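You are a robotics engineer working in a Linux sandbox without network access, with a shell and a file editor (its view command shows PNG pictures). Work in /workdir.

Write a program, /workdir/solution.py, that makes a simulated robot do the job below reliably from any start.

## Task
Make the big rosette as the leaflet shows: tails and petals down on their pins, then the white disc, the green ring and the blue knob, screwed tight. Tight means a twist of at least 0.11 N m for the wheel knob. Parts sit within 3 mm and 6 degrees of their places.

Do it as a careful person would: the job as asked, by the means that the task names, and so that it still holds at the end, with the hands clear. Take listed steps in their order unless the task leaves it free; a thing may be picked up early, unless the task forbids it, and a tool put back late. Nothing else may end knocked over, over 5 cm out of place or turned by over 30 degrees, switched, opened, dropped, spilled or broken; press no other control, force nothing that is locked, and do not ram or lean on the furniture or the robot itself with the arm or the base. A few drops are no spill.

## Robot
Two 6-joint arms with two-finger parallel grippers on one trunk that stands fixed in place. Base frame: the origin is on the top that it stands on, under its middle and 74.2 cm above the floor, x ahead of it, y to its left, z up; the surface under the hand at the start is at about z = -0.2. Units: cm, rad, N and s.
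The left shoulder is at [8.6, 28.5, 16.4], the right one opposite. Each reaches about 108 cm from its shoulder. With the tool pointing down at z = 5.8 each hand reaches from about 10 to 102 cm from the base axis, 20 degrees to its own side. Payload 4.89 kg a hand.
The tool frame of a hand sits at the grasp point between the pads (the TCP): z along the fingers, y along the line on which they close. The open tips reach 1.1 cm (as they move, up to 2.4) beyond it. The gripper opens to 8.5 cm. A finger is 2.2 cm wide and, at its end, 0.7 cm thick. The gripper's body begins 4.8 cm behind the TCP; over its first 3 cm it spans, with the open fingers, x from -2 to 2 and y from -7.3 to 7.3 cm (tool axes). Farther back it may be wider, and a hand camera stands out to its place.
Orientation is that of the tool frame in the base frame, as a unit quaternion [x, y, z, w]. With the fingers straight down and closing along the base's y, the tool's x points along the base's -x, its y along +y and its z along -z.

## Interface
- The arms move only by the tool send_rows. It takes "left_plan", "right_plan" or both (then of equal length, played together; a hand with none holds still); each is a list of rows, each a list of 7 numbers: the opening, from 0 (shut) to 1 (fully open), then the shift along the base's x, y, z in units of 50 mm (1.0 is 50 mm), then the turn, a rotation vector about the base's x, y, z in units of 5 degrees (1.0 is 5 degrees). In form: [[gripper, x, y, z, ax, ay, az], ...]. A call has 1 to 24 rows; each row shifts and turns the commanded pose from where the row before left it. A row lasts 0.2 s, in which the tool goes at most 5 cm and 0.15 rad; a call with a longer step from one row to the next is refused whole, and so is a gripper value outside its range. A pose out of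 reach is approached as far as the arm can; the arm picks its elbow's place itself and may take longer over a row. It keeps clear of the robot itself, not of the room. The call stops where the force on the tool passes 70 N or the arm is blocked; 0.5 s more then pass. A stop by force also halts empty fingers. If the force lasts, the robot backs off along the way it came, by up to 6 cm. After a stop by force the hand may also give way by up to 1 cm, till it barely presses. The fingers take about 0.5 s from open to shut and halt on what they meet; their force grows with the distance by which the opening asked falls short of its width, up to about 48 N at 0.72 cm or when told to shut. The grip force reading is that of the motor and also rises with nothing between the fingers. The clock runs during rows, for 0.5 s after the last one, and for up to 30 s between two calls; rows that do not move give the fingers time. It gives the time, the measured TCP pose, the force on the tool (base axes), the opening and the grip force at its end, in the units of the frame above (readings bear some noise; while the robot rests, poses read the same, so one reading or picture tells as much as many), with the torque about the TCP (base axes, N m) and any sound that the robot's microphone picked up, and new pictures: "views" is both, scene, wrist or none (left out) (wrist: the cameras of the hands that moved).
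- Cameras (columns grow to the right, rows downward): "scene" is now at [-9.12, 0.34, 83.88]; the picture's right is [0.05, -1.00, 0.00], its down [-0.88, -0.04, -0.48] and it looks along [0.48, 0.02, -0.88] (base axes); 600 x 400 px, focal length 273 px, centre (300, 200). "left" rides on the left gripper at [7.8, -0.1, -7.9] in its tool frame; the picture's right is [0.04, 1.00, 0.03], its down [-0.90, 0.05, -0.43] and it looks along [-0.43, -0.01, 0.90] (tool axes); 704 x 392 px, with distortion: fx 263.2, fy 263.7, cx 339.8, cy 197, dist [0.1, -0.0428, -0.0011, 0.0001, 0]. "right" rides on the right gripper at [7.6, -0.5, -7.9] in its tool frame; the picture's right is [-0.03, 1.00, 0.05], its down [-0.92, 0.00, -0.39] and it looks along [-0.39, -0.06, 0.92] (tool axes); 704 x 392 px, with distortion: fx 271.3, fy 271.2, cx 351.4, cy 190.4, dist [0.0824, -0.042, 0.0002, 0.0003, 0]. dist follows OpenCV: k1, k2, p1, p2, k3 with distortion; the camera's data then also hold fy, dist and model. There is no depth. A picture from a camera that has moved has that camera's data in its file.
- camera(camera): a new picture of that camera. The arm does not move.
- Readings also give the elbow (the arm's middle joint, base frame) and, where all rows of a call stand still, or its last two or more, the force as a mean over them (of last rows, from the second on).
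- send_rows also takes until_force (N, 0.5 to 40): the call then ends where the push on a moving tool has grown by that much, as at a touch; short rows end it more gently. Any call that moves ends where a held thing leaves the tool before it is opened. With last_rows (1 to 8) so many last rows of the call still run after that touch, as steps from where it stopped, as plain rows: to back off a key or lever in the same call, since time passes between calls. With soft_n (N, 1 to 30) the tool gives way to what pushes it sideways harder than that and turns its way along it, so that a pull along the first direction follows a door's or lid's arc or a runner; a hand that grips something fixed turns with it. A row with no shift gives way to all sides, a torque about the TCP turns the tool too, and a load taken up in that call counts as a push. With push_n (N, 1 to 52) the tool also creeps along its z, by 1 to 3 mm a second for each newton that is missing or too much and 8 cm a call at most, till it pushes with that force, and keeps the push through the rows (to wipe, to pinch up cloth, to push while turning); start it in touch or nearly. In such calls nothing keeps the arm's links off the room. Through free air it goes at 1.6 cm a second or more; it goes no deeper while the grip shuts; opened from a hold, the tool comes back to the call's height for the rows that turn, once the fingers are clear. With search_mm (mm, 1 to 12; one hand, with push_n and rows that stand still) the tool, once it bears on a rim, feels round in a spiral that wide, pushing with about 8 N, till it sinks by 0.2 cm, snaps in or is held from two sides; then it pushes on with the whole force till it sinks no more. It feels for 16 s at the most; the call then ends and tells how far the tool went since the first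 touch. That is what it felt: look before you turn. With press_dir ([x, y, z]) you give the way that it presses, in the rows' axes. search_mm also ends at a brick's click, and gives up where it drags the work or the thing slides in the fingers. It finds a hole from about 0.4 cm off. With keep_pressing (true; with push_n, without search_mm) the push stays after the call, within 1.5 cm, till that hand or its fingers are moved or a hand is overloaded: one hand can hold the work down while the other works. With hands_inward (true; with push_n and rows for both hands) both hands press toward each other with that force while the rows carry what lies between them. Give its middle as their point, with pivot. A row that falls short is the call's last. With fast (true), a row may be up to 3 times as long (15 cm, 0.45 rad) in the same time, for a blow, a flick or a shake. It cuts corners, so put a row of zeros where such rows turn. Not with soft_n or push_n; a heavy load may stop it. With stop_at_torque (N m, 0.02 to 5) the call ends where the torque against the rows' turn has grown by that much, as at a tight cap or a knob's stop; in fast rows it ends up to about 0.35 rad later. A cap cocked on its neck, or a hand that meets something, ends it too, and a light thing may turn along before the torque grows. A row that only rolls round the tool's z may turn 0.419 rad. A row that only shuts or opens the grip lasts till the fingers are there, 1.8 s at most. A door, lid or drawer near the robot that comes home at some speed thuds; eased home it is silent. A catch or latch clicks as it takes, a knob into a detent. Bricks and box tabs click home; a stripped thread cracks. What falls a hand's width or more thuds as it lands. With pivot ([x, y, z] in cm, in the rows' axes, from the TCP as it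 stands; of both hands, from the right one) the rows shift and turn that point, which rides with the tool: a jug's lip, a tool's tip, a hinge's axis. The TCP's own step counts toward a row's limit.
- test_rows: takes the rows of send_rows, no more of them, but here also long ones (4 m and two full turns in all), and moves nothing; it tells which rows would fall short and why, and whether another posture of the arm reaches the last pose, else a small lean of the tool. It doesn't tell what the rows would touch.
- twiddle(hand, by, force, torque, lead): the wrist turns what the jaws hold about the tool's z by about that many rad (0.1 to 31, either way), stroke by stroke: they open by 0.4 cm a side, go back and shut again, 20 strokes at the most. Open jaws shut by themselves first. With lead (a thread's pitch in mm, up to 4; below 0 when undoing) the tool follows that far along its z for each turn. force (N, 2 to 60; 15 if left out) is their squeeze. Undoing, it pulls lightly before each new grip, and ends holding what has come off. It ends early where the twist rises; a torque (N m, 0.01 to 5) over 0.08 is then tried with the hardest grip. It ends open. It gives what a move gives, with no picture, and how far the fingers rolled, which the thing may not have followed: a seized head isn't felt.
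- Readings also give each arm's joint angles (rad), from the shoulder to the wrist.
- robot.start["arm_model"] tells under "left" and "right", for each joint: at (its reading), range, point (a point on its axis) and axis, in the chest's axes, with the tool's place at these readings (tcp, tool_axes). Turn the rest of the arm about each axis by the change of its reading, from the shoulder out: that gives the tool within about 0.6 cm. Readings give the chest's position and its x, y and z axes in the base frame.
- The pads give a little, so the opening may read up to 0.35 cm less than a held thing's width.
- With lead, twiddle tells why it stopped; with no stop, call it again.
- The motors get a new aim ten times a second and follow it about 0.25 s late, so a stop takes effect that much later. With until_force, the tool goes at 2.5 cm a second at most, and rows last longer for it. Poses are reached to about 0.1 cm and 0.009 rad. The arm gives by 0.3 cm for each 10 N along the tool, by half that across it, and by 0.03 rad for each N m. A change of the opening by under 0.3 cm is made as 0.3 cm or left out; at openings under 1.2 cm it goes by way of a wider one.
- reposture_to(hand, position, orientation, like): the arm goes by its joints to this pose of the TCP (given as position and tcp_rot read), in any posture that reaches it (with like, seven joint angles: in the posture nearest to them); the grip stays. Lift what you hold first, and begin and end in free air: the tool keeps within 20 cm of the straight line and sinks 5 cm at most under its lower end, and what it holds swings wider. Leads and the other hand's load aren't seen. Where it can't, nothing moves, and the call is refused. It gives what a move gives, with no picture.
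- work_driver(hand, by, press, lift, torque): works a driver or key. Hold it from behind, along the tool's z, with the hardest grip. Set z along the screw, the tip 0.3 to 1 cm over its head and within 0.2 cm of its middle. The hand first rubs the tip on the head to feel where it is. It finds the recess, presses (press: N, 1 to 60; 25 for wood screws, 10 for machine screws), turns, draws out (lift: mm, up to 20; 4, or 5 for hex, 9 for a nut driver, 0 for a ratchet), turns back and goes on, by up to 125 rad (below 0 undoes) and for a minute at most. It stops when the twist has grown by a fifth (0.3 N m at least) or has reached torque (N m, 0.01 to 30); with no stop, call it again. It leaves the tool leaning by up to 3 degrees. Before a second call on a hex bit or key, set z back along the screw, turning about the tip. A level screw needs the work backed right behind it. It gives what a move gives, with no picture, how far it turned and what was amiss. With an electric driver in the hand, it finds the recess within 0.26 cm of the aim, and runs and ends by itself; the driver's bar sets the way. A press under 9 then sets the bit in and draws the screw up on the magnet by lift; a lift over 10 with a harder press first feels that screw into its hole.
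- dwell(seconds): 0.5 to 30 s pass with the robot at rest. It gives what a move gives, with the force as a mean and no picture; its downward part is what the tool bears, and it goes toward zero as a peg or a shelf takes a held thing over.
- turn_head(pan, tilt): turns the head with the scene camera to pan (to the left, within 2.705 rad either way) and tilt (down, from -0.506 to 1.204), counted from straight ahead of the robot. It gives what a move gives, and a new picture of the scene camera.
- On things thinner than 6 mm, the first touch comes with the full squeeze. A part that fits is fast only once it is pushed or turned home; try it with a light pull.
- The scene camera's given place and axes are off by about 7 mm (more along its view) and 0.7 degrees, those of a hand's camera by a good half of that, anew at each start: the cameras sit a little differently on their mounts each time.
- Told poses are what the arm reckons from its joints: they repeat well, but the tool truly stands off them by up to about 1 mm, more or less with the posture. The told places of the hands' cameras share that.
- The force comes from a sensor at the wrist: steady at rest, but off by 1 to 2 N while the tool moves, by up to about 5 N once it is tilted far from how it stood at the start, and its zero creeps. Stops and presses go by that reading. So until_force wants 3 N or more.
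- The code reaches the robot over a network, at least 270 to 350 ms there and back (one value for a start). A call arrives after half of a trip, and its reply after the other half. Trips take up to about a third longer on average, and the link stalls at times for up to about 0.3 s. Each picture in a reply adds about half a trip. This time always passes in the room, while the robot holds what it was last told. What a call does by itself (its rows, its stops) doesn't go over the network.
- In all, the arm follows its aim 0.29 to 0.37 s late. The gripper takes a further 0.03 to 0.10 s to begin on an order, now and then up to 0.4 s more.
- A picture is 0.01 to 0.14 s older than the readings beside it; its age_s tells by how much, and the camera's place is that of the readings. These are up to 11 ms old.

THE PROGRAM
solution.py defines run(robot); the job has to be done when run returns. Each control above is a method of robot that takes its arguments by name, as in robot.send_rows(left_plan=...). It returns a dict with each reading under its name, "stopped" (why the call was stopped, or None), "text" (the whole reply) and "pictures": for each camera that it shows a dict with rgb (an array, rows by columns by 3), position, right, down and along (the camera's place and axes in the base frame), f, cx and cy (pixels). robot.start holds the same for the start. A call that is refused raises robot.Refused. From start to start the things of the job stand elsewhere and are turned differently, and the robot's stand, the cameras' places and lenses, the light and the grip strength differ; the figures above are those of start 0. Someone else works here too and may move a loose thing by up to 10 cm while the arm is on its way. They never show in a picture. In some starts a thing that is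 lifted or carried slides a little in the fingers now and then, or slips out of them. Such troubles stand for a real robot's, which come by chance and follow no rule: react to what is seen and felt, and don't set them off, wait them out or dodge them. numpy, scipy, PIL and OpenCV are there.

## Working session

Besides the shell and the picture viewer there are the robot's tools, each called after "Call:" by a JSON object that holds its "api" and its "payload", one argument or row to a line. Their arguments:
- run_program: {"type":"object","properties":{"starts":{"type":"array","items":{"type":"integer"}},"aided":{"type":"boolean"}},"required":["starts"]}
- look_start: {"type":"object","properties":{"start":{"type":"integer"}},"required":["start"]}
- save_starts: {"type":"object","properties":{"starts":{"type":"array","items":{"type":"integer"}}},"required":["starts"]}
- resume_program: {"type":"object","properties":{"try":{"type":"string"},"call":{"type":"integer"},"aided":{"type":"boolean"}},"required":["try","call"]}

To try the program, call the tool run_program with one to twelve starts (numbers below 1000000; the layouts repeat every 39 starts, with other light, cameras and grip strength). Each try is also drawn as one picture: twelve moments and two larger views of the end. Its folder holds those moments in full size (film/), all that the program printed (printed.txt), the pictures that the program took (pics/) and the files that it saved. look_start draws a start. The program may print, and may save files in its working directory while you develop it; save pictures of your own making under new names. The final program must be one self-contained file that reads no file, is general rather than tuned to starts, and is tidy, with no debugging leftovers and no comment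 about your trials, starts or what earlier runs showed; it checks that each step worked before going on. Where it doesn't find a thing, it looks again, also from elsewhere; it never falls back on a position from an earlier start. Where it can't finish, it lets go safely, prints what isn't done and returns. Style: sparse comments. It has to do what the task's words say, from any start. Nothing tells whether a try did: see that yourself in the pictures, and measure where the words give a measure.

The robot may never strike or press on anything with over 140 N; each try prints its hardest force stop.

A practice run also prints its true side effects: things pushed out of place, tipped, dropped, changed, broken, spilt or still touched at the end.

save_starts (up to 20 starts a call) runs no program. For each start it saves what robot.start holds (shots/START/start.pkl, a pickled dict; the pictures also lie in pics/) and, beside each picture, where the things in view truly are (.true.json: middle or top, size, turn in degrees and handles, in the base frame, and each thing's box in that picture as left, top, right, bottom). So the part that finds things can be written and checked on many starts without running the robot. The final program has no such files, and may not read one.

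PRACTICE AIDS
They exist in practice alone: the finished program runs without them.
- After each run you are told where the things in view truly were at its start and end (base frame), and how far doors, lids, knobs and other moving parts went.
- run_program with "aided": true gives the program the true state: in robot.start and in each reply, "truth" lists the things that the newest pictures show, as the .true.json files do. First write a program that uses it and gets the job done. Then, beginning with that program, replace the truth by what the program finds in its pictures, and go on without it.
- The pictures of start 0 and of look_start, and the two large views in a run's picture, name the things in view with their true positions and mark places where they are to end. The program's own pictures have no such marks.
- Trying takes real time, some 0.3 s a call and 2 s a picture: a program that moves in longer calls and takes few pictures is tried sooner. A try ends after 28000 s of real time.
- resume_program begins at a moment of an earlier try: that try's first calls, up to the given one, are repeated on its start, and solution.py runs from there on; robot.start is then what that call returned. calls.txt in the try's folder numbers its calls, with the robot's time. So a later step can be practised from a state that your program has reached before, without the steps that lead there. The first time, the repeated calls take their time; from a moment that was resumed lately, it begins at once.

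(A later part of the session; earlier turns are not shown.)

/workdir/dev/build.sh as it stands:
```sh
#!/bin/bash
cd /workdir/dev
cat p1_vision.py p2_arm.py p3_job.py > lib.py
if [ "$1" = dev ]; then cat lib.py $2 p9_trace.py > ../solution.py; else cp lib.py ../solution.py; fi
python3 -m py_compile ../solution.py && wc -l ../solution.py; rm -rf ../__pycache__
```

```bash
cd /workdir/dev; cat p1_vision.py
```

```text
"""Makes the big rosette. Parts are found, gripped and seated by fitting their outlines to hand camera pictures."""
import copy
import itertools
from collections import namedtuple

import cv2
import numpy as np
from numpy.linalg import inv, norm
from scipy.ndimage import gaussian_filter1d
from scipy.spatial.distance import cdist
from scipy.spatial.transform import Rotation

DEG = np.pi / 180


# Poses are 4x4 matrices, lengths are in cm.

def pose_of(position, axes):
    pose = np.eye(4)
    pose[:3, :3], pose[:3, 3] = axes, position
    return pose


def shift(x=0.0, y=0.0, z=0.0):
    return pose_of([x, y, z], np.eye(3))


def turn(x=0.0, y=0.0, z=0.0):
    return pose_of(0, Rotation.from_rotvec([x, y, z]).as_matrix())


def nudge(step):
    return pose_of(step[:3], Rotation.from_rotvec(step[3:6]).as_matrix())


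def step_between(a, b):
    """Shift and rotation vector, in the outer axes, that lead from pose a to pose b."""
    return np.r_[b[:3, 3] - a[:3, 3], Rotation.from_matrix(b[:3, :3] @ a[:3, :3].T).as_rotvec()]


def stepped(pose, step):
    return pose_of(pose[:3, 3] + step[:3], nudge(step)[:3, :3] @ pose[:3, :3])


def carry(pose, points):
    return np.asarray(points) @ pose[:3, :3].T + pose[:3, 3]


def heading(pose):
    return np.arctan2(pose[1, 0], pose[0, 0])


def tilt(pose):
    return np.arccos(np.clip(abs(pose[2, 2]), 0, 1))


def level(pose):
    return shift(*pose[:3, 3]) @ turn(z=heading(pose))


def apart(a, b):
    return norm(a[:2, 3] - b[:2, 3])


def lifted(points, z):
    return np.c_[points, np.broadcast_to(z, len(points))]


# A shape is a list of upright prisms, each with samples of its outline. Those with corners are solid.
# blue_side is -1 where an outline is bluer inside, 1 where it is bluer outside, and 0 where it may be either.

Prism = namedtuple("Prism", "points normals low high weight corners blue_side", defaults=[0])
BEVEL = 0.06


def disk(radius, low, high, count, at=(0, 0), blue_side=0):
    angles = (np.arange(count) + 0.5) * 2 * np.pi / count
    normals = np.c_[np.cos(angles), np.sin(angles)]
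    points = radius * normals + at
    return Prism(points, normals, low, high, 1.0, points if high > low else None, blue_side)


def slab(corners, counts, low, high):
    corners = np.array(corners, float)
    points, normals = [], []
    for a, b, count in zip(corners, np.roll(corners, -1, 0), counts):
        points += [a + (b - a) * (i + 1) / (count + 1) for i in range(count)]
        normals += [(b - a)[::-1] * [1, -1] / norm(b - a)] * count
    return Prism(np.array(points), np.array(normals), low, high, 1.0, corners)


def brass_tips(points, height):
    return Prism(np.array(points), np.zeros((len(points), 2)), height, height, 1.3, None)


def moved(shape, pose, scale=1.0, weight=1.0):
    axes, at, z = pose[:2, :2].T, pose[:2, 3], pose[2, 3]
    return [Prism(scale * p.points @ axes + at, p.normals @ axes, scale * p.low + z, scale * p.high + z,
                  p.weight * weight, None if p.corners is None else scale * p.corners @ axes + at, p.blue_side)
            for p in shape]


# The kit's proportions; its size is measured at each start. Tails and petals point along their x, holes behind.
HOLES = {"tail": [(-4.5, 0), (-1.5, 0)], "petal": [(-2.4, 0), (-0.8, 0)],
         "disc": [(0, 0)], "ring": [(0, 0)], "knob": [(0, 0)]}
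SEATS = {"tail": [shift(7.7 - 0.4 * abs(k), 2.9 * k, 0.8) @ turn(z=14 * DEG * k) @ shift(4.5) for k in (-1, 0, 1)],
         "petal": [turn(z=60 * DEG * k) @ shift(5.3, 0, 1.6) for k in range(6)],
         "disc": [shift(z=2.4)], "ring": [shift(z=3.0)], "knob": [shift(z=4.0)]}
PINS = {kind: np.vstack([carry(seat, lifted(HOLES[kind], 0))[:, :2] for seat in SEATS[kind]])
        for kind in ("tail", "petal")}
PETAL_SIDE = [(-3.5, 0.59), (-1.3, 1.89), (0.3, 2.34), (1.5, 2.24), (2.5, 1.68), (3.2, 0.9)]
SHAPES = {
    "backing": [disk(6.2, 0, 1.6, 90),
                slab([(5.5, -3.82), (12.6, -4.86), (13.5, -4), (13.5, 4), (12.6, 4.86), (5.5, 3.82)],
                     [14, 0, 16, 0, 14, 0], 0, 0.8),
                disk(0.355, 1.6, 4.93, 16), brass_tips(PINS["petal"], 2.36)]
               + [disk(0.235, 0.8, 1.45, 8, pin) for pin in PINS["tail"]],
    "tail": [slab([(-5.5, -1.19), (5.5, -1.19), (4.1, 0), (5.5, 1.19), (-5.5, 1.19)], [16, 4, 4, 16, 6], 0, 0.8)]
            + [disk(0.272, 0.8, 0.8, 10, hole) for hole in HOLES["tail"]],
    "petal": [slab([(x, -y) for x, y in PETAL_SIDE] + [(3.53, 0)] + PETAL_SIDE[::-1],
                   [6, 4, 3, 3, 2, 2, 2, 2, 3, 3, 4, 6, 3], 0, 0.8)]
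             + [disk(0.272, 0.8, 0.8, 10, hole) for hole in HOLES["petal"]],
    "disc": [disk(4.99, 0, 0.6, 64), disk(1.49, 0.6, 1.6, 24), disk(0.42, 1.6, 1.6, 14)],
    "ring": [disk(2.895, 0, 0.95, 48), disk(1.548, 0.95, 0.95, 30)],
    "knob": [disk(1.895, 0, 1.4, 36, blue_side=-1), disk(1.515, 1.4, 1.4, 30, blue_side=1)],
}
ROUND = ("disc", "ring", "knob")

# The leaflet's border and printed grid, and where its view from above shows the three tails.
LEAFLET = [slab([(left, low), (right, low), (right, high), (left, high)], counts, 0, 0)
           for left, right, low, high, counts in ((-21, 21, 0.45, 30.45, (14, 10, 10, 10)),
                                                  (-20.05, 20.05, 1.25, 14.35, (10, 5, 14, 5)),
                                                  (-10.05, 10.05, 1.25, 27.45, (0, 12, 6, 10)),
                                                  (0, 20.05, 1.25, 27.45, (0, 0, 0, 12)))]
DRAWN_TAILS = [np.linspace((15.08 + 1.5 * k, 4.0, 0), (15.08 + 1.85 * k, 2.6, 0), 6) for k in (-1, 0, 1)]


def tip_reach(width):
    """How far the finger tips stand beyond the TCP at this opening."""
    return np.sqrt(5.715 ** 2 - (width / 2 - 0.53) ** 2) - 3.29


def finger_solids(tool, width):
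    tip, half = tip_reach(width), width / 2
    blocks = [[(1.1, half, half + 0.8, tip), (1.1, half, half + 1.6, tip - 3.8)],
              [(1.4, half, half + 2.2, tip - 3.6), (2.0, min(half, 1.0), half + 3.6, -4.8)]]
    return [carry(tool, [(sx * x, side * y, z) for x, y0, y1, z in block for sx in (-1, 1) for y in (y0, y1)])
            for block in blocks for side in (-1, 1)]


def solid(prism, pose):
    return carry(pose, np.r_[lifted(prism.corners, prism.low), lifted(prism.corners, prism.high)])


def solids(shape, pose):
    return [solid(prism, pose) for prism in shape if prism.corners is not None]


def contrast(slope, colour, brightness):
    """Edge strength that counts a change of hue in full and a mere shadow little."""
    hue = (np.cross(slope, colour) ** 2).sum(-1) / brightness ** 2
    return np.sqrt(hue + 0.04 * (slope ** 2).sum(-1)) / brightness


def told_pose(picture):
    axes = np.c_[picture["right"], picture["down"], picture["along"]]
    return pose_of(picture["position"], Rotation.from_matrix(axes).as_matrix())


class View:
    """A hand camera's picture. The mount's error is an array shared by all views of that camera."""

    def __init__(self, picture, mount, mount_error, width):
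        self.rgb = np.asarray(picture["rgb"], np.float32)
        self.focal = np.array([picture["f"], picture.get("fy", picture["f"])])
        self.centre = np.array([picture["cx"], picture["cy"]]) - 0.5
        self.dist = picture.get("dist", np.zeros(5))
        self.told, self.mount_error = told_pose(picture), mount_error
        self.tool = self.told @ inv(mount)
        self.screens = finger_solids(self.tool, width)
        rows, columns = self.rgb.shape[:2]
        spots = np.mgrid[60:columns - 60:30, 20:rows * 2 // 3:20].reshape(2, -1).T
        self.grain = np.median(self.profiles(spots, np.tile([0.6, 0.8], (len(spots), 1)), 4)[1])

    @property
    def pose(self):
        return self.told @ nudge(self.mount_error)

    def seen_from(self, frame):
        view = copy.copy(self)
        view.told, view.screens = inv(frame) @ self.told, [carry(inv(frame), body) for body in self.screens]
        return view

    def hiding(self, bodies):
        view = copy.copy(self)
        view.screens = [*self.screens, *bodies]
        return view

    def project(self, points, camera=None):
        local = carry(inv(self.pose if camera is None else camera), points)
        depth = np.maximum(local[..., 2], 0.5)
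        x, y = local[..., 0] / depth, local[..., 1] / depth
        r2 = np.minimum(x * x + y * y, 2.5)
        k1, k2, p1, p2, k3 = self.dist
        gain = 1 + r2 * (k1 + r2 * (k2 + r2 * k3))
        bent = [x * gain + 2 * p1 * x * y + p2 * (r2 + 2 * x * x), y * gain + p1 * (r2 + 2 * y * y) + 2 * p2 * x * y]
        return np.stack(bent, -1) * self.focal + self.centre

    def colours(self, pixels, image=None):
        pixels = pixels.astype(np.float32)
        return cv2.remap(self.rgb if image is None else image, pixels[..., 0], pixels[..., 1], cv2.INTER_CUBIC,
                         borderMode=cv2.BORDER_REPLICATE)

    def covers(self, body, pixels, margin):
        hull = cv2.convexHull(self.project(body).astype(np.float32))[:, 0]
        outward = (np.roll(hull, -1, 0) - hull)[:, ::-1] * [1, -1]
        outward /= norm(outward, axis=1, keepdims=True) + 1e-9
        return (pixels @ outward.T - (hull * outward).sum(1)).max(-1) < margin

    def shows(self, pixels):
        seen = ((pixels > 4) & (pixels < np.array(self.rgb.shape[1::-1]) - 5)).all(-1)
        seen &= norm((pixels - self.centre) / self.focal, axis=-1) < 1.4
        for body in self.screens:
            seen &= ~self.covers(body, pixels, 4)
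        return seen

    def profiles(self, pixels, normals, reach):
        """Offsets along the normals, the edge strength there, and how the colour turns toward blue."""
        offsets = np.arange(-reach - 2, reach + 2.1, 0.5)
        line = pixels[:, None] + offsets[:, None] * normals[:, None]
        along = (normals[:, ::-1] * [1, -1])[:, None]
        raw = sum(self.colours(line + k * along) for k in (-1, 0, 1)) / 3
        colour = gaussian_filter1d(raw, 1.6, axis=1, mode="nearest")
        slope = 2 * gaussian_filter1d(raw, 1.6, axis=1, order=1, mode="nearest")
        strength = contrast(slope, colour, norm(colour, axis=2).mean(1, keepdims=True) + 30)
        return offsets, strength, slope / (colour + 15) @ [-1, -1, 2]

    def edges(self, pixels, normals, reach, blue_sides):
        """How far along each normal the likeliest edge lies; nan where there is none."""
        offsets, strength, bluing = self.profiles(pixels, normals, reach + 1)
        before, here, after = strength[:, 3:-5], strength[:, 4:-4], strength[:, 5:-3]
        peaks = np.where((here > before) & (here >= after) & (here > max(2.6 * self.grain, 0.004)), here, 0)
        peaks *= bluing[:, 4:-4] * blue_sides[:, None] >= 0
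        best = np.arange(len(pixels)), (peaks * np.exp(-0.5 * (offsets[4:-4] / reach) ** 2)).argmax(1)
        fine = 0.25 * (before - after)[best] / np.minimum((before - 2 * here + after)[best], -1e-9)
        return np.where(peaks[best] > 0, offsets[4:-4][best[1]] + fine, np.nan)

    def brass(self, pixels, reach):
        """Offsets to the spots that are yellower than the orange around them; nan where there is none."""
        grid = np.mgrid[-10:10.1:0.5, -10:10.1:0.5].T
        radius = norm(grid, axis=-1)
        offsets = np.full(pixels.shape, np.nan)
        for i, pixel in enumerate(pixels):
            patch = self.colours(pixel + grid)
            red, green, _ = np.median(patch[radius > 8], 0) + 1
            yellow = cv2.GaussianBlur(patch[..., 1] - patch[..., 0] * green / red, (0, 0), 1.5)
            noise = np.median(abs(yellow[radius > 8]))
            yellow *= radius < reach + 4
            if yellow.max() > max(5, 6 * noise) and red > 1.25 * green:
                mass = np.clip(yellow / yellow.max(), 0.35, 0.75) - 0.35
                offsets[i] = np.tensordot(mass, grid, 2) / mass.sum()
        return offsets

    def edge_map(self, corner, cells, cell, z):
        """Strength and direction of the edges on a grid (x by y) at height z, and which cells are in sight."""
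        grid = np.indices(cells).transpose(1, 2, 0) * cell + corner
        pixels = self.project(np.dstack([grid, np.full(cells, z)]))
        blur = max(0.5, 0.4 * cell * self.focal[0] / (self.pose[2, 3] - z))
        colour = self.colours(pixels, cv2.GaussianBlur(self.rgb, (0, 0), blur))
        dx, dy = cv2.Sobel(colour, -1, 0, 1) / 8, cv2.Sobel(colour, -1, 1, 0) / 8
        brightness = cv2.blur(norm(colour, axis=2), (5, 5)) + 30
        xx, yy, rising, falling = (contrast(d, colour, brightness) ** 2 for d in (dx, dy, dx + dy, dx - dy))
        return np.sqrt(xx + yy), np.arctan2((rising - falling) / 2, xx - yy) / 2, self.shows(pixels)


def outline(view, shape, pose):
    """Points, normals, weights and blue sides of the outline that the view should show, in the shape's frame."""
    eye = carry(inv(pose), view.pose[:3, 3])
    owner = np.concatenate([[i] * len(p.points) for i, p in enumerate(shape)])
    flat, normals = np.vstack([p.points for p in shape]), np.vstack([p.normals for p in shape])
    low, high, weights, blue_sides = np.array([(p.low, p.high, p.weight, p.blue_side) for p in shape])[owner].T
    facing = ((eye[:2] - flat) * normals).sum(1)
    z = np.where(facing > 0, low, high)
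    slant = np.arctan2(facing, eye[2] - z)
    bevel = np.c_[normals * (np.cos(slant) - 1)[:, None], np.sign(slant) - np.sin(slant)]
    points = lifted(flat, z) + BEVEL * (high > low)[:, None] * bevel
    # A wall's foot is easily confused with its upper edge.
    weights = weights * np.where((high - low) * slant > 0.05, 0.4, 1)
    pixels = view.project(carry(pose, points))
    seen = view.shows(pixels)
    for i, prism in enumerate(shape):
        if prism.corners is not None:
            seen &= ~(view.covers(solid(prism, pose), pixels, 3) & (z < prism.high - 0.01) & (owner != i))
    return points[seen], normals[seen], weights[seen], blue_sides[seen]


Matches = namedtuple("Matches", "points normals targets weights share")


def match(view, shape, pose, reach):
    """Pairs the outline with the picture's edges; share tells how much of it lies right on one."""
    points, normals, weights, blue_sides = outline(view, shape, pose)
    if len(points) < 12:
        return Matches(np.zeros((0, 3)), np.zeros((0, 2)), np.zeros(0), np.zeros(0), 0.0)
    pixels = view.project(carry(pose, points))
    along = view.project(carry(pose, points + 0.01 * lifted(normals[:, ::-1] * [-1, 1], 0))) - pixels
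    across = along[:, ::-1] * [-1, 1] / (norm(along, axis=1, keepdims=True) + 1e-12)
    offsets = view.edges(pixels, across, reach, blue_sides)
    lines, tips = np.flatnonzero(normals.any(1)), np.flatnonzero(~normals.any(1))
    order = np.r_[lines, np.repeat(tips, 2)]
    offsets = np.r_[offsets[lines], view.brass(pixels[tips], min(reach, 4)).ravel()]
    across = np.r_[across[lines], np.tile(np.eye(2), (len(tips), 1))]
    found = np.isfinite(offsets)
    share = np.average(abs(offsets) < 1.2, weights=weights[order])
    targets = (pixels[order] * across).sum(1) + offsets
    return Matches(points[order][found], across[found], targets[found], weights[order][found], share)


def misfit(view, matches, pose, camera=None, scale=1.0):
    return (view.project(carry(pose, scale * matches.points), camera) * matches.normals).sum(1) - matches.targets


def refine(errors, weights, values, spread, tolerance):
    """Robust least squares; spread is how far each value is expected to be from zero."""
    spread = np.maximum(spread, 1e-6)
    start = errors(values)
    slopes = np.stack([errors(values + 1e-5 * unit) - start for unit in np.eye(len(values))], 1) / 1e-5
    change = np.zeros(len(values))
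    for k in (3, 2, 1.5, 1, 1, 1):
        trust = weights ** 2 / (1 + ((start + slopes @ change) / (k * tolerance)) ** 2) ** 2
        change = np.linalg.solve(slopes.T * trust @ slopes + np.diag(spread ** -2.0),
                                 -slopes.T * trust @ start - values / spread ** 2)
    return values + change


Fit = namedtuple("Fit", "pose share")
LYING = (2, 2, 0.5, 0.003, 0.003, 0.3)
TILTED = (0.4, 0.4, 1.0, 0.15, 0.15, 0.1)
ON_TABLE = (2, 2, 0.01, 0, 0, 0.3)
SEATED = (0.1, 0.1, 0.02, 0, 0, 0.04)


def fit(views, shape, guess, spread, reaches=(7, 4, 2, 2)):
    """Draws the guessed pose onto the edges of all views."""
    values = np.zeros(6)
    for reach in reaches:
        found = [match(view, shape, guess @ nudge(values), reach) for view in views]
        values = refine(lambda x: np.concatenate([misfit(v, m, guess @ nudge(x)) for v, m in zip(views, found)]),
                        np.concatenate([m.weights for m in found]), values, spread, reach / 2)
    pose = guess @ nudge(values)
    return Fit(pose, min(match(view, shape, pose, 2).share for view in views))


def best_of(fits, floor=-np.inf):
    possible = (found for found in fits if found.pose[2, 3] > floor)
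    return max(possible, key=lambda found: found.share, default=Fit(np.eye(4), 0.0))


def fit_or_search(views, shape, guess, spread, wider, floor=-np.inf):
    """The plain fit, unless one from a scattered guess with the wider spread meets clearly more edges."""
    plain = best_of([fit(views, shape, guess, spread)], floor)
    if plain.share > 0.85:
        return plain
    scatter = np.random.default_rng(0).normal(size=(12, 6)) * np.linspace(0, 1.5, 12)[:, None] * wider
    other = best_of([fit(views, shape, guess @ nudge(step), wider, (14, 8, 4, 2, 2)) for step in scatter], floor)
    return other if other.share > plain.share + 0.1 else plain


def calibrate(views, shape, guess, size_spread):
    """Finds the error of the camera's mount from views all round a known shape, and that shape's pose and size."""
    count = len(views)
    spread = np.r_[2, 2, 1, 0, 0, 0.3, size_spread, [0.4] * 3, [0.005] * 3, [0.012] * 3 * count]
    values = np.zeros(len(spread))
    values[7:13] = views[0].mount_error

    def poses(x):
        return [shift(*slack) @ guess @ nudge(x) for slack in x[13:].reshape(count, 3)]

    def errors(x):
        return np.concatenate([misfit(v, m, pose, v.told @ nudge(x[7:13]), (1 + x[6]) / size)
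                               for v, m, pose in zip(views, found, poses(x))])

    for reach in (16, 12, 8, 4, 2, 2, 2):
        size = 1 + values[6]
        sized = moved(shape[:2] if reach > 4 else shape, np.eye(4), size)
        found = [match(v, sized, pose, reach) for v, pose in zip(views, poses(values))]
        values = refine(errors, np.concatenate([m.weights for m in found]), values, spread, reach / 2)
        views[0].mount_error[:] = values[7:13]
    return Fit(guess @ nudge(values), min(m.share for m in found)), 1 + values[6]


def scan(view, shape, z, area, is_round, count, cell=0.15):
    """The poses at height z in the area (two corners) where the shape's outline meets most edges."""
    bins = 12
    samples = []
    for prism in shape:
        if prism.normals.any() and np.ptp(prism.points) and np.ptp(prism.points, axis=0).max() > 2:
            above = [p.corners.astype(np.float32) for p in shape if p.corners is not None and p.high > prism.high]
            samples += [(*point, np.arctan2(normal[1], normal[0]), round(prism.high, 1))
                        for point, normal in zip(prism.points, prism.normals)
                        if all(cv2.pointPolygonTest(c, tuple(point), False) < 0 for c in above)]
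    samples = np.array(samples[::1 + len(samples) // 120])
    extent = norm(samples[:, :2], axis=1).max()
    pad = int(extent / cell) + 2
    corner = np.array(area[0], float)
    nx, ny = ((area[1] - corner) / cell).astype(int) + 1
    responses = {}
    for height in set(samples[:, 3]):
        strength, direction, seen = view.edge_map(corner - pad * cell, (nx + 2 * pad, ny + 2 * pad), cell, z + height)
        sure = strength ** 2 / (strength ** 2 + 0.015 ** 2)
        maps = [np.where(seen, sure * np.cos(direction - k * np.pi / bins) ** 8, 0.2) for k in range(bins)]
        responses[height] = [cv2.blur(cv2.dilate(m.astype(np.float32), np.ones((3, 3))), (2, 2)) for m in maps]
    best, best_angle = np.zeros((nx, ny), np.float32), np.zeros((nx, ny))
    for angle in np.linspace(0, 2 * np.pi, 1 if is_round else int(2.4 * extent / cell), endpoint=False):
        cells = np.rint(samples[:, :2] @ turn(z=angle)[:2, :2].T / cell).astype(int) + pad
        kinds = np.rint((samples[:, 2] + angle) * bins / np.pi).astype(int) % bins
        score = np.zeros((nx, ny), np.float32)
        for (i, j), k, height in zip(cells, kinds, samples[:, 3]):
            score += responses[height][k][i:i + nx, j:j + ny]
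        best_angle[score > best] = angle
        best = np.maximum(best, score)
    window = np.ones((2 * int(1.2 / cell) + 1,) * 2)
    peaks = np.argwhere((best == cv2.dilate(best, window)) & (best > 0.3 * len(samples)))
    peaks = sorted(map(tuple, peaks), key=lambda peak: -best[peak])[:count]
    return [shift(*(corner + cell * np.array(peak)), z) @ turn(z=best_angle[peak]) for peak in peaks]


def find_leaflet(view, table):
    """The pose of the leaflet's face: x along its foot, y up the page, z toward the reader."""
    fits = []
    for x, angle in itertools.product(range(44, 65, 3), range(-105, -74, 6)):
        face = shift(x, 10, table) @ turn(z=angle * DEG) @ turn(x=60 * DEG)
        fits += [fit([view], LEAFLET, face @ guess, (3, 3, 3, 0.01, 0.1, 0.1), (12, 7, 4, 2))
                 for guess in scan(view.seen_from(face), LEAFLET, 0, ((-24, -2), (24, 2)), True, 1, 0.4)]
    return best_of(fits)


def paint(view, points):
    """The colour at these points; the paler samples are left out, as they may be glare."""
    pixels = view.project(points)
    samples = view.colours(pixels[None])[0][view.shows(pixels)]
    samples = np.log(np.maximum(samples, 0) + 8) if len(samples) else np.zeros((1, 3))
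    return np.median(samples[np.argsort(np.ptp(samples, axis=1))[len(samples) // 3:]], 0)


def likeness(colour, name):
    """Positive where the colour is the named one."""
    red, green, blue = colour
    return {"blue": blue - max(red, green),
            "green": min(green - red - 0.25, green - blue),
            "orange": min(red - green - 0.2, red - blue - 0.55),
            "white": min(0.5 - abs(red - blue), 0.24 - abs(red - green))}[name]


class Clutter:
    """The strong edges that a view shows around a place, but for specks (area in cm2)."""

    def __init__(self, view, centre, extent, z, faint=0.018, speck=0.0):
        self.cell = 0.15 if view.pose[2, 3] - z < 30 else 0.2
        self.corner = centre - extent
        strength, _, self.seen = view.edge_map(self.corner, (int(2 * extent / self.cell),) * 2, self.cell, z)
        inner = cv2.erode(self.seen.astype(np.uint8), np.ones((3, 3))) > 0
        strength = cv2.blur(strength * inner, (3, 3))
        busy = strength > max(faint, 2.2 * np.median(np.r_[0, strength[inner]]))
        labels = cv2.connectedComponents(busy.astype(np.uint8))[1]
        calm = ~busy | (np.bincount(labels.ravel())[labels] * self.cell ** 2 < speck)
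        self.distance = np.minimum(cv2.distanceTransform(calm.astype(np.uint8), cv2.DIST_L2, 5) * self.cell, 10)

    def clearance(self, points, unseen):
        cells = np.rint((points[..., :2] - self.corner) / self.cell).astype(int).clip(0, len(self.seen) - 1)
        cells = cells[..., 0], cells[..., 1]
        return np.minimum(self.distance[cells], np.where(self.seen[cells], 10, unseen))
```

```bash
cd /workdir/dev; cat t12.py; cat p4_drop.py; cat p9_trace.py; cat res.py; ls ../runs | tail -20
```

```text
from tv import *
from multiprocessing import Pool
def one(name):
    R=Run(name); out=[]; J=Job.__new__(Job)
    for i,f in enumerate(R.fits):
        if not f.get('chosen'): continue
        if 'track_backing' in f['who']: J.backing=f['pose']; J.size=f['shape'][0][3]/1.6
        if f['who'].endswith(('find/locate','layer/locate')) or f['who']=='locate':
            (v,),sh,f=R.get(i); kind=[k for k in SHAPES if len(SHAPES[k][0].points)==len(sh[0].points) and len(SHAPES[k])==len(sh)][0]
            step=min([Step('x',kind,k) for k in range(len(SEATS[kind]))],key=lambda s:apart(J.backing@J.seat(s),f['pose'])); seat=J.backing@J.seat(step)
            if apart(seat,f['pose'])>1: continue
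            t=min([t for t in v.truth if t['name'].endswith(kind)],key=lambda t:norm(t['centre'][:2]-seat[:2,3]))
            d=norm(t['centre'][:2]-seat[:2,3]); dz=t['foot_top_z'][0]-seat[2,3]; tl=min(t['tilt'],180-t['tilt'])
            true=d<.35 and dz<HANDLING[kind].gap and tl<4 and (kind in ROUND or abs((t['yaw']-heading(seat)/DEG+180)%360-180)<6)
            out.append((name,i,kind,true,J.is_seated(step,v),round(d,2),round(dz,2),tl))
    return out
if __name__=='__main__':
    names=[d.split('/')[-1] for d in glob.glob('/workdir/runs/02[245]_*')]
    with Pool(2) as p: res=sum(p.map(one,names),[])
    print(len(res),sum(r[3] for r in res))
    for r in res:
        if r[3]!=r[4] or not r[3]: print(*r)


# ---- practice only: lets parts fall ----
_rng = None
_go, _put = Arm.go, Job.put_on
_seen = set()
def _put2(job, step):
    global _rng, _job
    _job = job
    if _rng is None: _rng = np.random.default_rng(int(abs(job.robot.start["left_position"][0]) * 100) + SEED)
    if step not in _seen: job.drop = _rng.choice(['end', 'end', 'end', 'any', 'low'])
    _seen.add(step)
    return _put(job, step)
def _go2(arm, *poses, pace=3.5, views="none"):
    job = globals().get('_job'); who = _sys._getframe(2).f_code.co_name + _sys._getframe(1).f_code.co_name
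    if job and job.held and job.drop:
        first = 'line_up' in who and pace > SLOW
        if first if job.drop == 'any' or (job.drop == 'end' and job.held.kind not in ROUND) else (not first and ('line_up' in who or 'lower' in who)):
            steps = arm.steps(poses, pace)
            n = _rng.integers(1, len(steps)) if job.drop == 'any' or not first else max(1, len(steps) - _rng.integers(1, 6))
            job.drop = None
            arm.send(steps[:n]); arm.opening = (arm.width + 0.5) / FULL_OPENING; arm.send([np.zeros(6)]); arm.grip(0)
            _log('DROP', job.held.kind, [(t['centre'], t['yaw'], t['tilt']) for t in _T['calls'][-1][2].get('truth') or [] if job.held.kind in t['name'] and 'tray' not in t['name'] and norm(t['centre'][:2] - (arm.pose @ job.grip)[:2, 3]) < 5])
            raise Setback.__new__(Setback)
    return _go(arm, *poses, pace=pace, views=views)
Arm.go, Job.put_on = _go2, _put2
SEED = 0


# ---- development tracer ----
import pickle as _pk, sys as _sys, traceback as _tb, time as _time
_T = dict(calls=[], fits=[], lines=[], n=0)
def _r(x, k=2): return np.round(np.asarray(x, float), k).tolist()
def _log(*a): _T['lines'].append(' '.join(str(x) for x in a))
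def _who():
    f = _sys._getframe(2); out = []
    while f:
        n = f.f_code.co_name
        if n == 'run': break
        if n[0] not in '<_' and n not in ('send', 'wrapped', 'persist', 'add_part', 'put_on', 'go', 'best_of', 'fit_or_search'): out.append(n)
        f = f.f_back
    return '/'.join(out[::-1][-3:])
class _Spy:
    def __init__(s, robot):
        s._r, s.start, s.Refused = robot, robot.start, robot.Refused
        s._keep('start', {}, robot.start)
    def _keep(s, name, kw, r):
        for c, p in (r.get('pictures') or {}).items(): p['id'] = (_T['n'], c)
        q = dict(r); q['pictures'] = {c: {k: v for k, v in p.items() if k != 'rgb'} for c, p in (r.get('pictures') or {}).items()}
        _T['calls'].append((name, kw, q))
    def __getattr__(s, name):
        def wrapped(**kw):
            _T['n'] += 1
            try: r = getattr(s._r, name)(**kw)
            except s.Refused as e:
                _log(_T['n'], name, 'REFUSED', e); _T['calls'].append((name, kw, None)); raise
            s._keep(name, kw, r)
            h = _T['h'] = kw.get('hand') or ('left' if 'left_plan' in kw else 'right' if 'right_plan' in kw else _T.get('h', 'left'))
            o = {k: v for k, v in kw.items() if 'plan' not in k and k not in ('views', 'hand', 'pivot')}
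            if h + '_position' in r:
                extra = {k: (v[:22] if k == 'stopped' and 'changed by as much' in v else v) for k, v in r.items() if not k.startswith(('left_', 'right_', 'left joints', 'right joints', 'stops so', 'stopped in', 'chest', 'head', 'text', 'pictures', 'truth', 'time')) and v}
                _log(_T['n'], f"t{r['time']:.0f}", _who(), h[0], o or '', 'p', r[h + '_position'], 'w', r[h + '_grip_width'], 'F', _r(r[h + '_wrist_force'], 1), 'M', r[h + '_moment'], extra or '')
                if 'pivot' in kw: _log('      ', [(t['name'][-4:], t['centre'], t['yaw'], t['tilt']) for t in r.get('truth') or [] if t['name'][-4:] in ('knob', 'king')])
            elif name != 'camera': _log(_T['n'], _who(), r['text'][:200].replace('\n', ' | '))
            return r
        return wrapped
_vi = View.__init__
def _init(s, picture, mount, mount_error, width):
    _vi(s, picture, mount, mount_error, width); s.id = picture.get('id'); s.args = (mount, width)
View.__init__ = _init
_fit = fit
def fit(views, shape, guess, spread, *a, **kw):
    f = _fit(views, shape, guess, spread, *a, **kw); w = _who()
    _T['fits'].append(dict(who=w, views=[(v.id, v.args, v.mount_error.copy(), v.screens) for v in views], shape=[tuple(p) for p in shape], guess=guess, spread=spread, a=a, kw=kw, pose=f.pose, share=f.share))
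    if 'sightings' not in w and 'leaflet' not in w and 'spot_' not in w and not (a and len(a[0]) == 5):
        d = inv(guess) @ f.pose
        _log('   fit', len(_T['fits']) - 1, w, [v.id[0] for v in views], f'share {f.share:.2f} at', _r(f.pose[:3, 3]), f'yaw {heading(f.pose) / DEG:.1f} tilt {tilt(f.pose) / DEG:.1f} d', _r(d[:3, 3]), _r(step_between(np.eye(4), d)[3:] / DEG, 1))
    return f
_fos = fit_or_search
def fit_or_search(views, shape, guess, *a, **kw):
    n = len(_T['fits']); f = _fos(views, shape, guess, *a, **kw)
    if not f.share: _log('   NOFIT'); return f
    k = [i for i in range(n, len(_T['fits'])) if _T['fits'][i]['pose'] is f.pose][0]; _T['fits'][k]['chosen'] = True
    if k > n:
        d = inv(guess) @ f.pose; _log('   WIDE', k, f'share {f.share:.2f} at', _r(f.pose[:3, 3]), 'd', _r(d[:3, 3]), _r(step_between(np.eye(4), d)[3:] / DEG, 1))
    return f
_cal = calibrate
def calibrate(views, *a):
    f, s = _cal(views, *a)
    _log('   cal', [v.id[0] for v in views], f'share {f.share:.2f} size {s:.4f}', _r(f.pose[:3, 3]), f'{heading(f.pose) / DEG:.1f}', _r(views[0].mount_error, 3))
    return f, s
def _si(s, *a):
    Exception.__init__(s, *a); _log('!! SETBACK', *a); _print('@', _T['n'], *a)
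Setback.__init__ = _si
_print = print
def print(*a): _log('>>', *a); _print(*a)
_run = run
def run(robot):
    t = _time.process_time()
    try: _run(_Spy(robot))
    except SystemError: pass
    except Exception: _print(_tb.format_exc()[-500:])
    finally:
        _print('calls', _T['n'], 'cpu', round(_time.process_time() - t))
        open('trace.txt', 'w').write('\n'.join(_T['lines']) + '\n'); _pk.dump(_T, open('trace.pkl', 'wb'))
# res.py RUNPREFIX : judges the end state from the last true states in the traces
import sys,glob,pickle,numpy as np,re
for d in sorted(glob.glob(f'/workdir/runs/{sys.argv[1]}*')):
    L=open(d+'/trace.txt').read().split('\n'); n=0; ev=[]
    for l in L:
        m=re.match(r'(\d+) ',l); n=int(m[1]) if m else n
        if l.startswith(('INSPECT','KNOB')): ev.append(f'{n}:{l[:60]}')
        if l.startswith('GAP') and float(l.split()[-1])>(1.0 if 'knob' in l else .25): ev.append(f'{n}:gap {l.split()[2][6:-2]} {l.split()[-1]}')
    w=[float(l.split()[-1].strip('] ')) for l in L if '/wring' in l and 'seconds' in l]
    print(d.split('/')[-1],'wring',len(w)//6,np.reshape(w,(-1,6)).mean(1).round(2)[-7:],*ev)
020_start3
021_start2
022_start1
022_start3
022_start4
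022_start5
023_start1
024_start1
024_start3
024_start5
024_start8
025_start0
025_start10
025_start11
025_start12
025_start7
025_start9
026_start0
027_start0
028_start0
```

```bash
cd /workdir/dev; ./build.sh dev
```

```text
1303 ../solution.py
```

Call:
{"api": "run_program", "payload": {
  "starts": [12,10,11,13,14,15],
  "aided": true
}}

```text
start 12: the program ran to its end; ended at 1272 s after 504 calls; force stops 0; side effects: none; picture: runs/029_start12/film.png
truly, at the start (base frame, cm): rosette backing middle [29.1, -2.0, 2.0], turned -19.0 degrees; rosette petal middle [27.8, -25.5, 1.1], turned -68.0 degrees; rosette petal middle [26.4, -38.2, 1.1], turned 157.0 degrees; rosette petal middle [37.7, -26.9, 1.1], turned -88.0 degrees; rosette petal middle [36.3, -37.2, 1.1], turned -87.0 degrees; rosette petal middle [44.9, -26.3, 1.1], turned -66.0 degrees; rosette petal middle [45.4, -37.9, 1.1], turned 45.0 degrees; rosette tail middle [36.2, 28.3, 1.2], turned -34.0 degrees; rosette tail middle [39.9, 33.4, 1.2], turned 160.0 degrees; rosette tail middle [40.5, 39.8, 1.2], turned 162.0 degrees; rosette disc middle [52.8, 29.4, 0.9], turned -150.0 degrees; rosette ring middle [48.1, 15.8, 0.5], turned 86.0 degrees; wheel knob middle [24.0, 22.4, 0.2], turned -172.0 degrees; big rosette leaflet middle [65.6, -1.2, 12.8], turned -95.0 degrees; rosette parts tray middle [44.9, 27.2, 0.3], turned -110.0 degrees; petal tray middle [36.5, -30.8, 0.3], turned -93.0 degrees
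truly, at the end (base frame, cm): rosette backing middle [29.1, -1.1, 2.0], turned -22.0 degrees; rosette petal middle [28.4, -2.6, 1.5], turned -113.0 degrees; rosette petal middle [25.2, 1.6, 1.5], turned -174.0 degrees; rosette petal middle [35.6, 2.9, 1.5], turned 8.0 degrees; rosette petal middle [33.6, -1.8, 1.5], turned -49.0 degrees; rosette petal middle [32.4, 7.0, 1.5], turned 66.0 degrees; rosette petal middle [27.3, 6.4, 1.5], turned 125.0 degrees; rosette tail middle [22.4, -6.9, 0.7], turned -126.0 degrees; rosette tail middle [25.8, -8.8, 0.7], turned -112.0 degrees; rosette tail middle [29.7, -9.9, 0.7], turned -98.0 degrees; rosette disc middle [30.3, 2.2, 2.7], turned 106.0 degrees; rosette ring middle [30.4, 2.3, 3.0], turned -73.0 degrees; wheel knob middle [30.4, 2.3, 4.2], turned 139.0 degrees; petal tray middle [36.5, -30.8, 0.3], turned -93.0 degrees; big rosette leaflet middle [65.6, -1.2, 12.8], turned -95.0 degrees; rosette parts tray middle [44.9, 27.2, 0.3], turned -110.0 degrees
@ 198 the petal has to be laid aside first
calls 504 cpu 27

start 10: the program ran to its end; ended at 1174 s after 479 calls; force stops 0; side effects: none; picture: runs/029_start10/film.png
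truly, at the start (base frame, cm): rosette backing middle [38.3, 16.8, 1.5], turned -84.0 degrees; rosette petal middle [27.3, -11.4, 0.6], turned 92.0 degrees; rosette petal middle [28.6, -20.0, 0.6], turned -85.0 degrees; rosette petal middle [37.3, -10.5, 0.6], turned 88.0 degrees; rosette petal middle [37.0, -20.8, 0.6], turned 144.0 degrees; rosette petal middle [45.6, -5.5, 0.6], turned -78.0 degrees; rosette petal middle [45.8, -18.5, 0.6], turned -85.0 degrees; rosette tail middle [23.8, 53.1, 0.6], turned -154.0 degrees; rosette tail middle [25.8, 47.4, 0.6], turned -171.0 degrees; rosette tail middle [26.7, 41.6, 0.6], turned -171.0 degrees; rosette disc middle [37.4, 52.9, 0.3], turned 140.0 degrees; rosette ring middle [40.6, 36.6, 0.0], turned -27.0 degrees; wheel knob middle [23.0, 35.9, 0.2], turned -89.0 degrees; big rosette leaflet middle [61.2, 17.6, 12.3], turned -88.0 degrees; petal tray middle [36.8, -13.7, -0.2], turned -85.0 degrees; rosette parts tray middle [32.8, 44.4, -0.2], turned -81.0 degrees
truly, at the end (base frame, cm): rosette backing middle [37.5, 17.3, 1.5], turned -89.0 degrees; rosette petal middle [38.6, 12.7, 1.1], turned -116.0 degrees; rosette petal middle [46.3, 17.4, 1.1], turned 1.0 degrees; rosette petal middle [43.8, 12.7, 1.1], turned -59.0 degrees; rosette petal middle [43.7, 21.9, 1.1], turned 59.0 degrees; rosette petal middle [35.8, 17.3, 1.1], turned 180.0 degrees; rosette petal middle [38.5, 21.9, 1.1], turned 119.0 degrees; rosette tail middle [29.4, 21.1, 0.3], turned 167.0 degrees; rosette tail middle [29.0, 17.1, 0.3], turned -179.0 degrees; rosette tail middle [29.5, 13.2, 0.3], turned -165.0 degrees; rosette disc middle [41.1, 17.4, 2.3], turned 2.0 degrees; rosette ring middle [41.0, 17.3, 2.6], turned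 145.0 degrees; wheel knob middle [41.1, 17.3, 3.8], turned 109.0 degrees; big rosette leaflet middle [61.2, 17.6, 12.3], turned -88.0 degrees; petal tray middle [36.8, -13.7, -0.2], turned -85.0 degrees; rosette parts tray middle [32.8, 44.4, -0.2], turned -81.0 degrees
@ 288 the knob has to be laid aside first
calls 479 cpu 26

start 11: the program ran to its end; ended at 1248 s after 489 calls; force stops 0; side effects: none; picture: runs/029_start11/film.png
truly, at the start (base frame, cm): rosette backing middle [35.3, 7.7, 1.8], turned -31.0 degrees; rosette petal middle [29.3, -16.6, 1.0], turned -89.0 degrees; rosette petal middle [29.6, -26.8, 1.0], turned -89.0 degrees; rosette petal middle [37.4, -14.6, 1.0], turned -79.0 degrees; rosette petal middle [38.1, -26.6, 1.0], turned -89.0 degrees; rosette petal middle [46.8, -17.3, 1.0], turned 82.0 degrees; rosette petal middle [46.7, -26.3, 1.0], turned -89.0 degrees; rosette tail middle [27.7, 44.2, 1.1], turned 176.0 degrees; rosette tail middle [27.2, 38.1, 1.1], turned 176.0 degrees; rosette tail middle [28.5, 32.2, 1.1], turned 3.0 degrees; rosette disc middle [41.8, 37.8, 0.7], turned -75.0 degrees; rosette ring middle [41.0, 26.1, 0.4], turned -84.0 degrees; wheel knob middle [23.7, 23.6, 0.6], turned 0.0 degrees; big rosette leaflet middle [63.1, 10.0, 12.8], turned -88.0 degrees; rosette parts tray middle [33.6, 33.4, 0.2], turned -94.0 degrees; petal tray middle [38.0, -21.5, 0.2], turned -89.0 degrees
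truly, at the end (base frame, cm): rosette backing middle [35.3, 6.6, 1.8], turned -34.0 degrees; rosette petal middle [34.5, 5.3, 1.4], turned -121.0 degrees; rosette petal middle [39.4, 4.9, 1.4], turned -63.0 degrees; rosette petal middle [32.3, 9.8, 1.4], turned 176.0 degrees; rosette petal middle [40.1, 13.5, 1.4], turned 55.0 degrees; rosette petal middle [42.1, 9.0, 1.4], turned -7.0 degrees; rosette petal middle [35.1, 14.0, 1.4], turned 114.0 degrees; rosette tail middle [28.1, 2.4, 0.6], turned -137.0 degrees; rosette tail middle [30.8, -0.1, 0.6], turned -124.0 degrees; rosette tail middle [34.2, -1.7, 0.6], turned -110.0 degrees; rosette disc middle [37.2, 9.5, 2.5], turned 167.0 degrees; rosette ring middle [37.2, 9.6, 2.8], turned -176.0 degrees; wheel knob middle [37.2, 9.4, 3.9], turned -83.0 degrees; petal tray middle [38.0, -21.5, 0.2], turned -89.0 degrees; big rosette leaflet middle [63.1, 10.0, 12.8], turned -88.0 degrees; rosette parts tray middle [33.6, 33.4, 0.2], turned -94.0 degrees
@ 297 the knob has to be laid aside first
calls 489 cpu 27

start 13: the program ran to its end; ended at 1289 s after 517 calls; force stops 0; side effects: none; picture: runs/029_start13/film.png
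truly, at the start (base frame, cm): rosette backing middle [35.4, 5.5, 1.6], turned 39.0 degrees; rosette petal middle [27.1, -19.0, 1.0], turned -50.0 degrees; rosette petal middle [28.8, -28.9, 1.0], turned -128.0 degrees; rosette petal middle [36.2, -16.6, 1.0], turned -83.0 degrees; rosette petal middle [37.5, -26.9, 1.0], turned -83.0 degrees; rosette petal middle [44.0, -14.5, 1.0], turned -55.0 degrees; rosette petal middle [46.9, -23.8, 1.0], turned -66.0 degrees; rosette tail middle [25.7, 45.7, 0.9], turned -176.0 degrees; rosette tail middle [25.3, 39.8, 0.9], turned 10.0 degrees; rosette tail middle [26.0, 33.2, 0.9], turned -6.0 degrees; rosette disc middle [39.4, 44.5, 0.5], turned -108.0 degrees; rosette ring middle [39.7, 29.3, 0.2], turned 155.0 degrees; wheel knob middle [22.2, 24.9, 0.4], turned -13.0 degrees; big rosette leaflet middle [60.5, 11.8, 12.6], turned -86.0 degrees; rosette parts tray middle [33.0, 36.3, 0.0], turned -86.0 degrees; petal tray middle [36.9, -21.8, 0.1], turned -83.0 degrees
truly, at the end (base frame, cm): rosette backing middle [35.3, 5.3, 1.6], turned 35.0 degrees; rosette petal middle [38.2, 8.4, 1.2], turned 4.0 degrees; rosette petal middle [35.4, 12.5, 1.2], turned 65.0 degrees; rosette petal middle [31.4, 3.6, 1.2], turned -111.0 degrees; rosette petal middle [30.5, 12.1, 1.2], turned 125.0 degrees; rosette petal middle [36.1, 3.9, 1.2], turned -56.0 degrees; rosette petal middle [28.4, 7.7, 1.2], turned -175.0 degrees; rosette tail middle [36.5, -3.0, 0.4], turned -70.0 degrees; rosette tail middle [39.8, -1.3, 0.4], turned -56.0 degrees; rosette tail middle [42.5, 1.3, 0.4], turned -41.0 degrees; rosette disc middle [33.3, 8.1, 2.3], turned 123.0 degrees; rosette ring middle [33.2, 8.2, 2.6], turned 67.0 degrees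; wheel knob middle [33.3, 8.1, 3.7], turned 146.0 degrees; petal tray middle [36.9, -21.7, 0.1], turned -83.0 degrees; big rosette leaflet middle [60.5, 11.8, 12.6], turned -86.0 degrees; rosette parts tray middle [33.0, 36.3, 0.0], turned -86.0 degrees
@ 271 something is in the way of the fingers
@ 281 something is in the way of the fingers
@ 295 the knob has to be laid aside first
calls 517 cpu 26

start 14: the program ran to its end; ended at 1241 s after 485 calls; force stops 0; side effects: none; picture: runs/029_start14/film.png
truly, at the start (base frame, cm): rosette backing middle [31.4, 15.2, 1.4], turned -104.0 degrees; rosette petal middle [27.2, -8.4, 0.7], turned -84.0 degrees; rosette petal middle [27.9, -15.7, 0.7], turned 57.0 degrees; rosette petal middle [35.9, -4.1, 0.7], turned -98.0 degrees; rosette petal middle [36.0, -17.2, 0.7], turned -88.0 degrees; rosette petal middle [43.6, -5.6, 0.7], turned -88.0 degrees; rosette petal middle [44.1, -16.9, 0.7], turned -88.0 degrees; rosette tail middle [26.5, 55.4, 0.6], turned -178.0 degrees; rosette tail middle [27.4, 50.5, 0.6], turned 19.0 degrees; rosette tail middle [25.7, 43.8, 0.6], turned 23.0 degrees; rosette disc middle [38.9, 52.7, 0.3], turned -133.0 degrees; rosette ring middle [39.3, 41.7, 0.0], turned -15.0 degrees; wheel knob middle [25.3, 35.5, 0.2], turned -105.0 degrees; big rosette leaflet middle [60.0, 21.2, 12.4], turned -87.0 degrees; petal tray middle [35.8, -11.6, -0.1], turned -88.0 degrees; rosette parts tray middle [33.1, 46.3, -0.2], turned -88.0 degrees
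truly, at the end (base frame, cm): rosette backing middle [31.7, 15.4, 1.4], turned -108.0 degrees; rosette petal middle [39.6, 12.8, 1.0], turned -19.0 degrees; rosette petal middle [30.3, 16.0, 1.0], turned 161.0 degrees; rosette petal middle [34.0, 19.2, 1.0], turned 101.0 degrees; rosette petal middle [38.6, 17.6, 1.0], turned 40.0 degrees; rosette petal middle [36.1, 9.6, 1.0], turned -75.0 degrees; rosette petal middle [31.2, 11.1, 1.0], turned -138.0 degrees; rosette tail middle [25.7, 21.3, 0.2], turned 149.0 degrees; rosette tail middle [24.1, 17.9, 0.2], turned 163.0 degrees; rosette tail middle [23.4, 14.2, 0.2], turned 176.0 degrees; rosette disc middle [34.9, 14.4, 2.1], turned 92.0 degrees; rosette ring middle [34.9, 14.4, 2.4], turned -132.0 degrees; wheel knob middle [35.0, 14.4, 3.5], turned 149.0 degrees; petal tray middle [35.8, -11.6, -0.1], turned -88.0 degrees; big rosette leaflet middle [60.0, 21.2, 12.4], turned -87.0 degrees; rosette parts tray middle [33.1, 46.3, -0.2], turned -88.0 degrees
@ 53 the left arm is held up
@ 267 the left arm is held up
@ 319 the knob has to be laid aside first
calls 485 cpu 30

start 15: the program ran to its end; ended at 1108 s after 452 calls; force stops 0; side effects: none; picture: runs/029_start15/film.png
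truly, at the start (base frame, cm): rosette backing middle [36.8, 4.0, 1.5], turned -7.0 degrees; rosette petal middle [31.3, -19.2, 0.8], turned -89.0 degrees; rosette petal middle [32.0, -31.2, 0.8], turned -88.0 degrees; rosette petal middle [39.5, -19.1, 0.8], turned -89.0 degrees; rosette petal middle [40.2, -27.7, 0.8], turned -56.0 degrees; rosette petal middle [47.7, -18.9, 0.8], turned -89.0 degrees; rosette petal middle [47.8, -31.6, 0.8], turned -98.0 degrees; rosette tail middle [31.8, 37.0, 0.8], turned -169.0 degrees; rosette tail middle [33.0, 42.2, 0.8], turned -174.0 degrees; rosette tail middle [30.5, 31.6, 0.8], turned 176.0 degrees; rosette disc middle [44.6, 38.5, 0.4], turned -29.0 degrees; rosette ring middle [42.5, 27.1, 0.1], turned 111.0 degrees; wheel knob middle [35.1, 23.4, 0.4], turned 3.0 degrees; big rosette leaflet middle [63.6, 6.9, 12.5], turned -89.0 degrees; rosette parts tray middle [36.6, 32.8, -0.1], turned -94.0 degrees; petal tray middle [39.6, -24.3, 0.0], turned -89.0 degrees
truly, at the end (base frame, cm): rosette backing middle [37.0, 4.2, 1.5], turned -10.0 degrees; rosette petal middle [42.2, 9.1, 1.1], turned 17.0 degrees; rosette petal middle [41.3, 4.4, 1.1], turned -40.0 degrees; rosette petal middle [38.5, 12.3, 1.1], turned 79.0 degrees; rosette petal middle [33.9, 10.8, 1.1], turned 139.0 degrees; rosette petal middle [36.8, 2.7, 1.1], turned -97.0 degrees; rosette petal middle [32.9, 5.9, 1.1], turned -160.0 degrees; rosette tail middle [32.1, -2.4, 0.3], turned -114.0 degrees; rosette tail middle [35.5, -3.6, 0.3], turned -101.0 degrees; rosette tail middle [39.3, -3.7, 0.3], turned -87.0 degrees; rosette disc middle [37.6, 7.6, 2.2], turned -135.0 degrees; rosette ring middle [37.6, 7.7, 2.5], turned 14.0 degrees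; wheel knob middle [37.6, 7.6, 3.6], turned 74.0 degrees; petal tray middle [39.6, -24.3, 0.0], turned -89.0 degrees; big rosette leaflet middle [63.6, 6.9, 12.5], turned -89.0 degrees; rosette parts tray middle [36.7, 32.8, 0.0], turned -94.0 degrees
@ 99 the tail is not on its seat
calls 452 cpu 25
```

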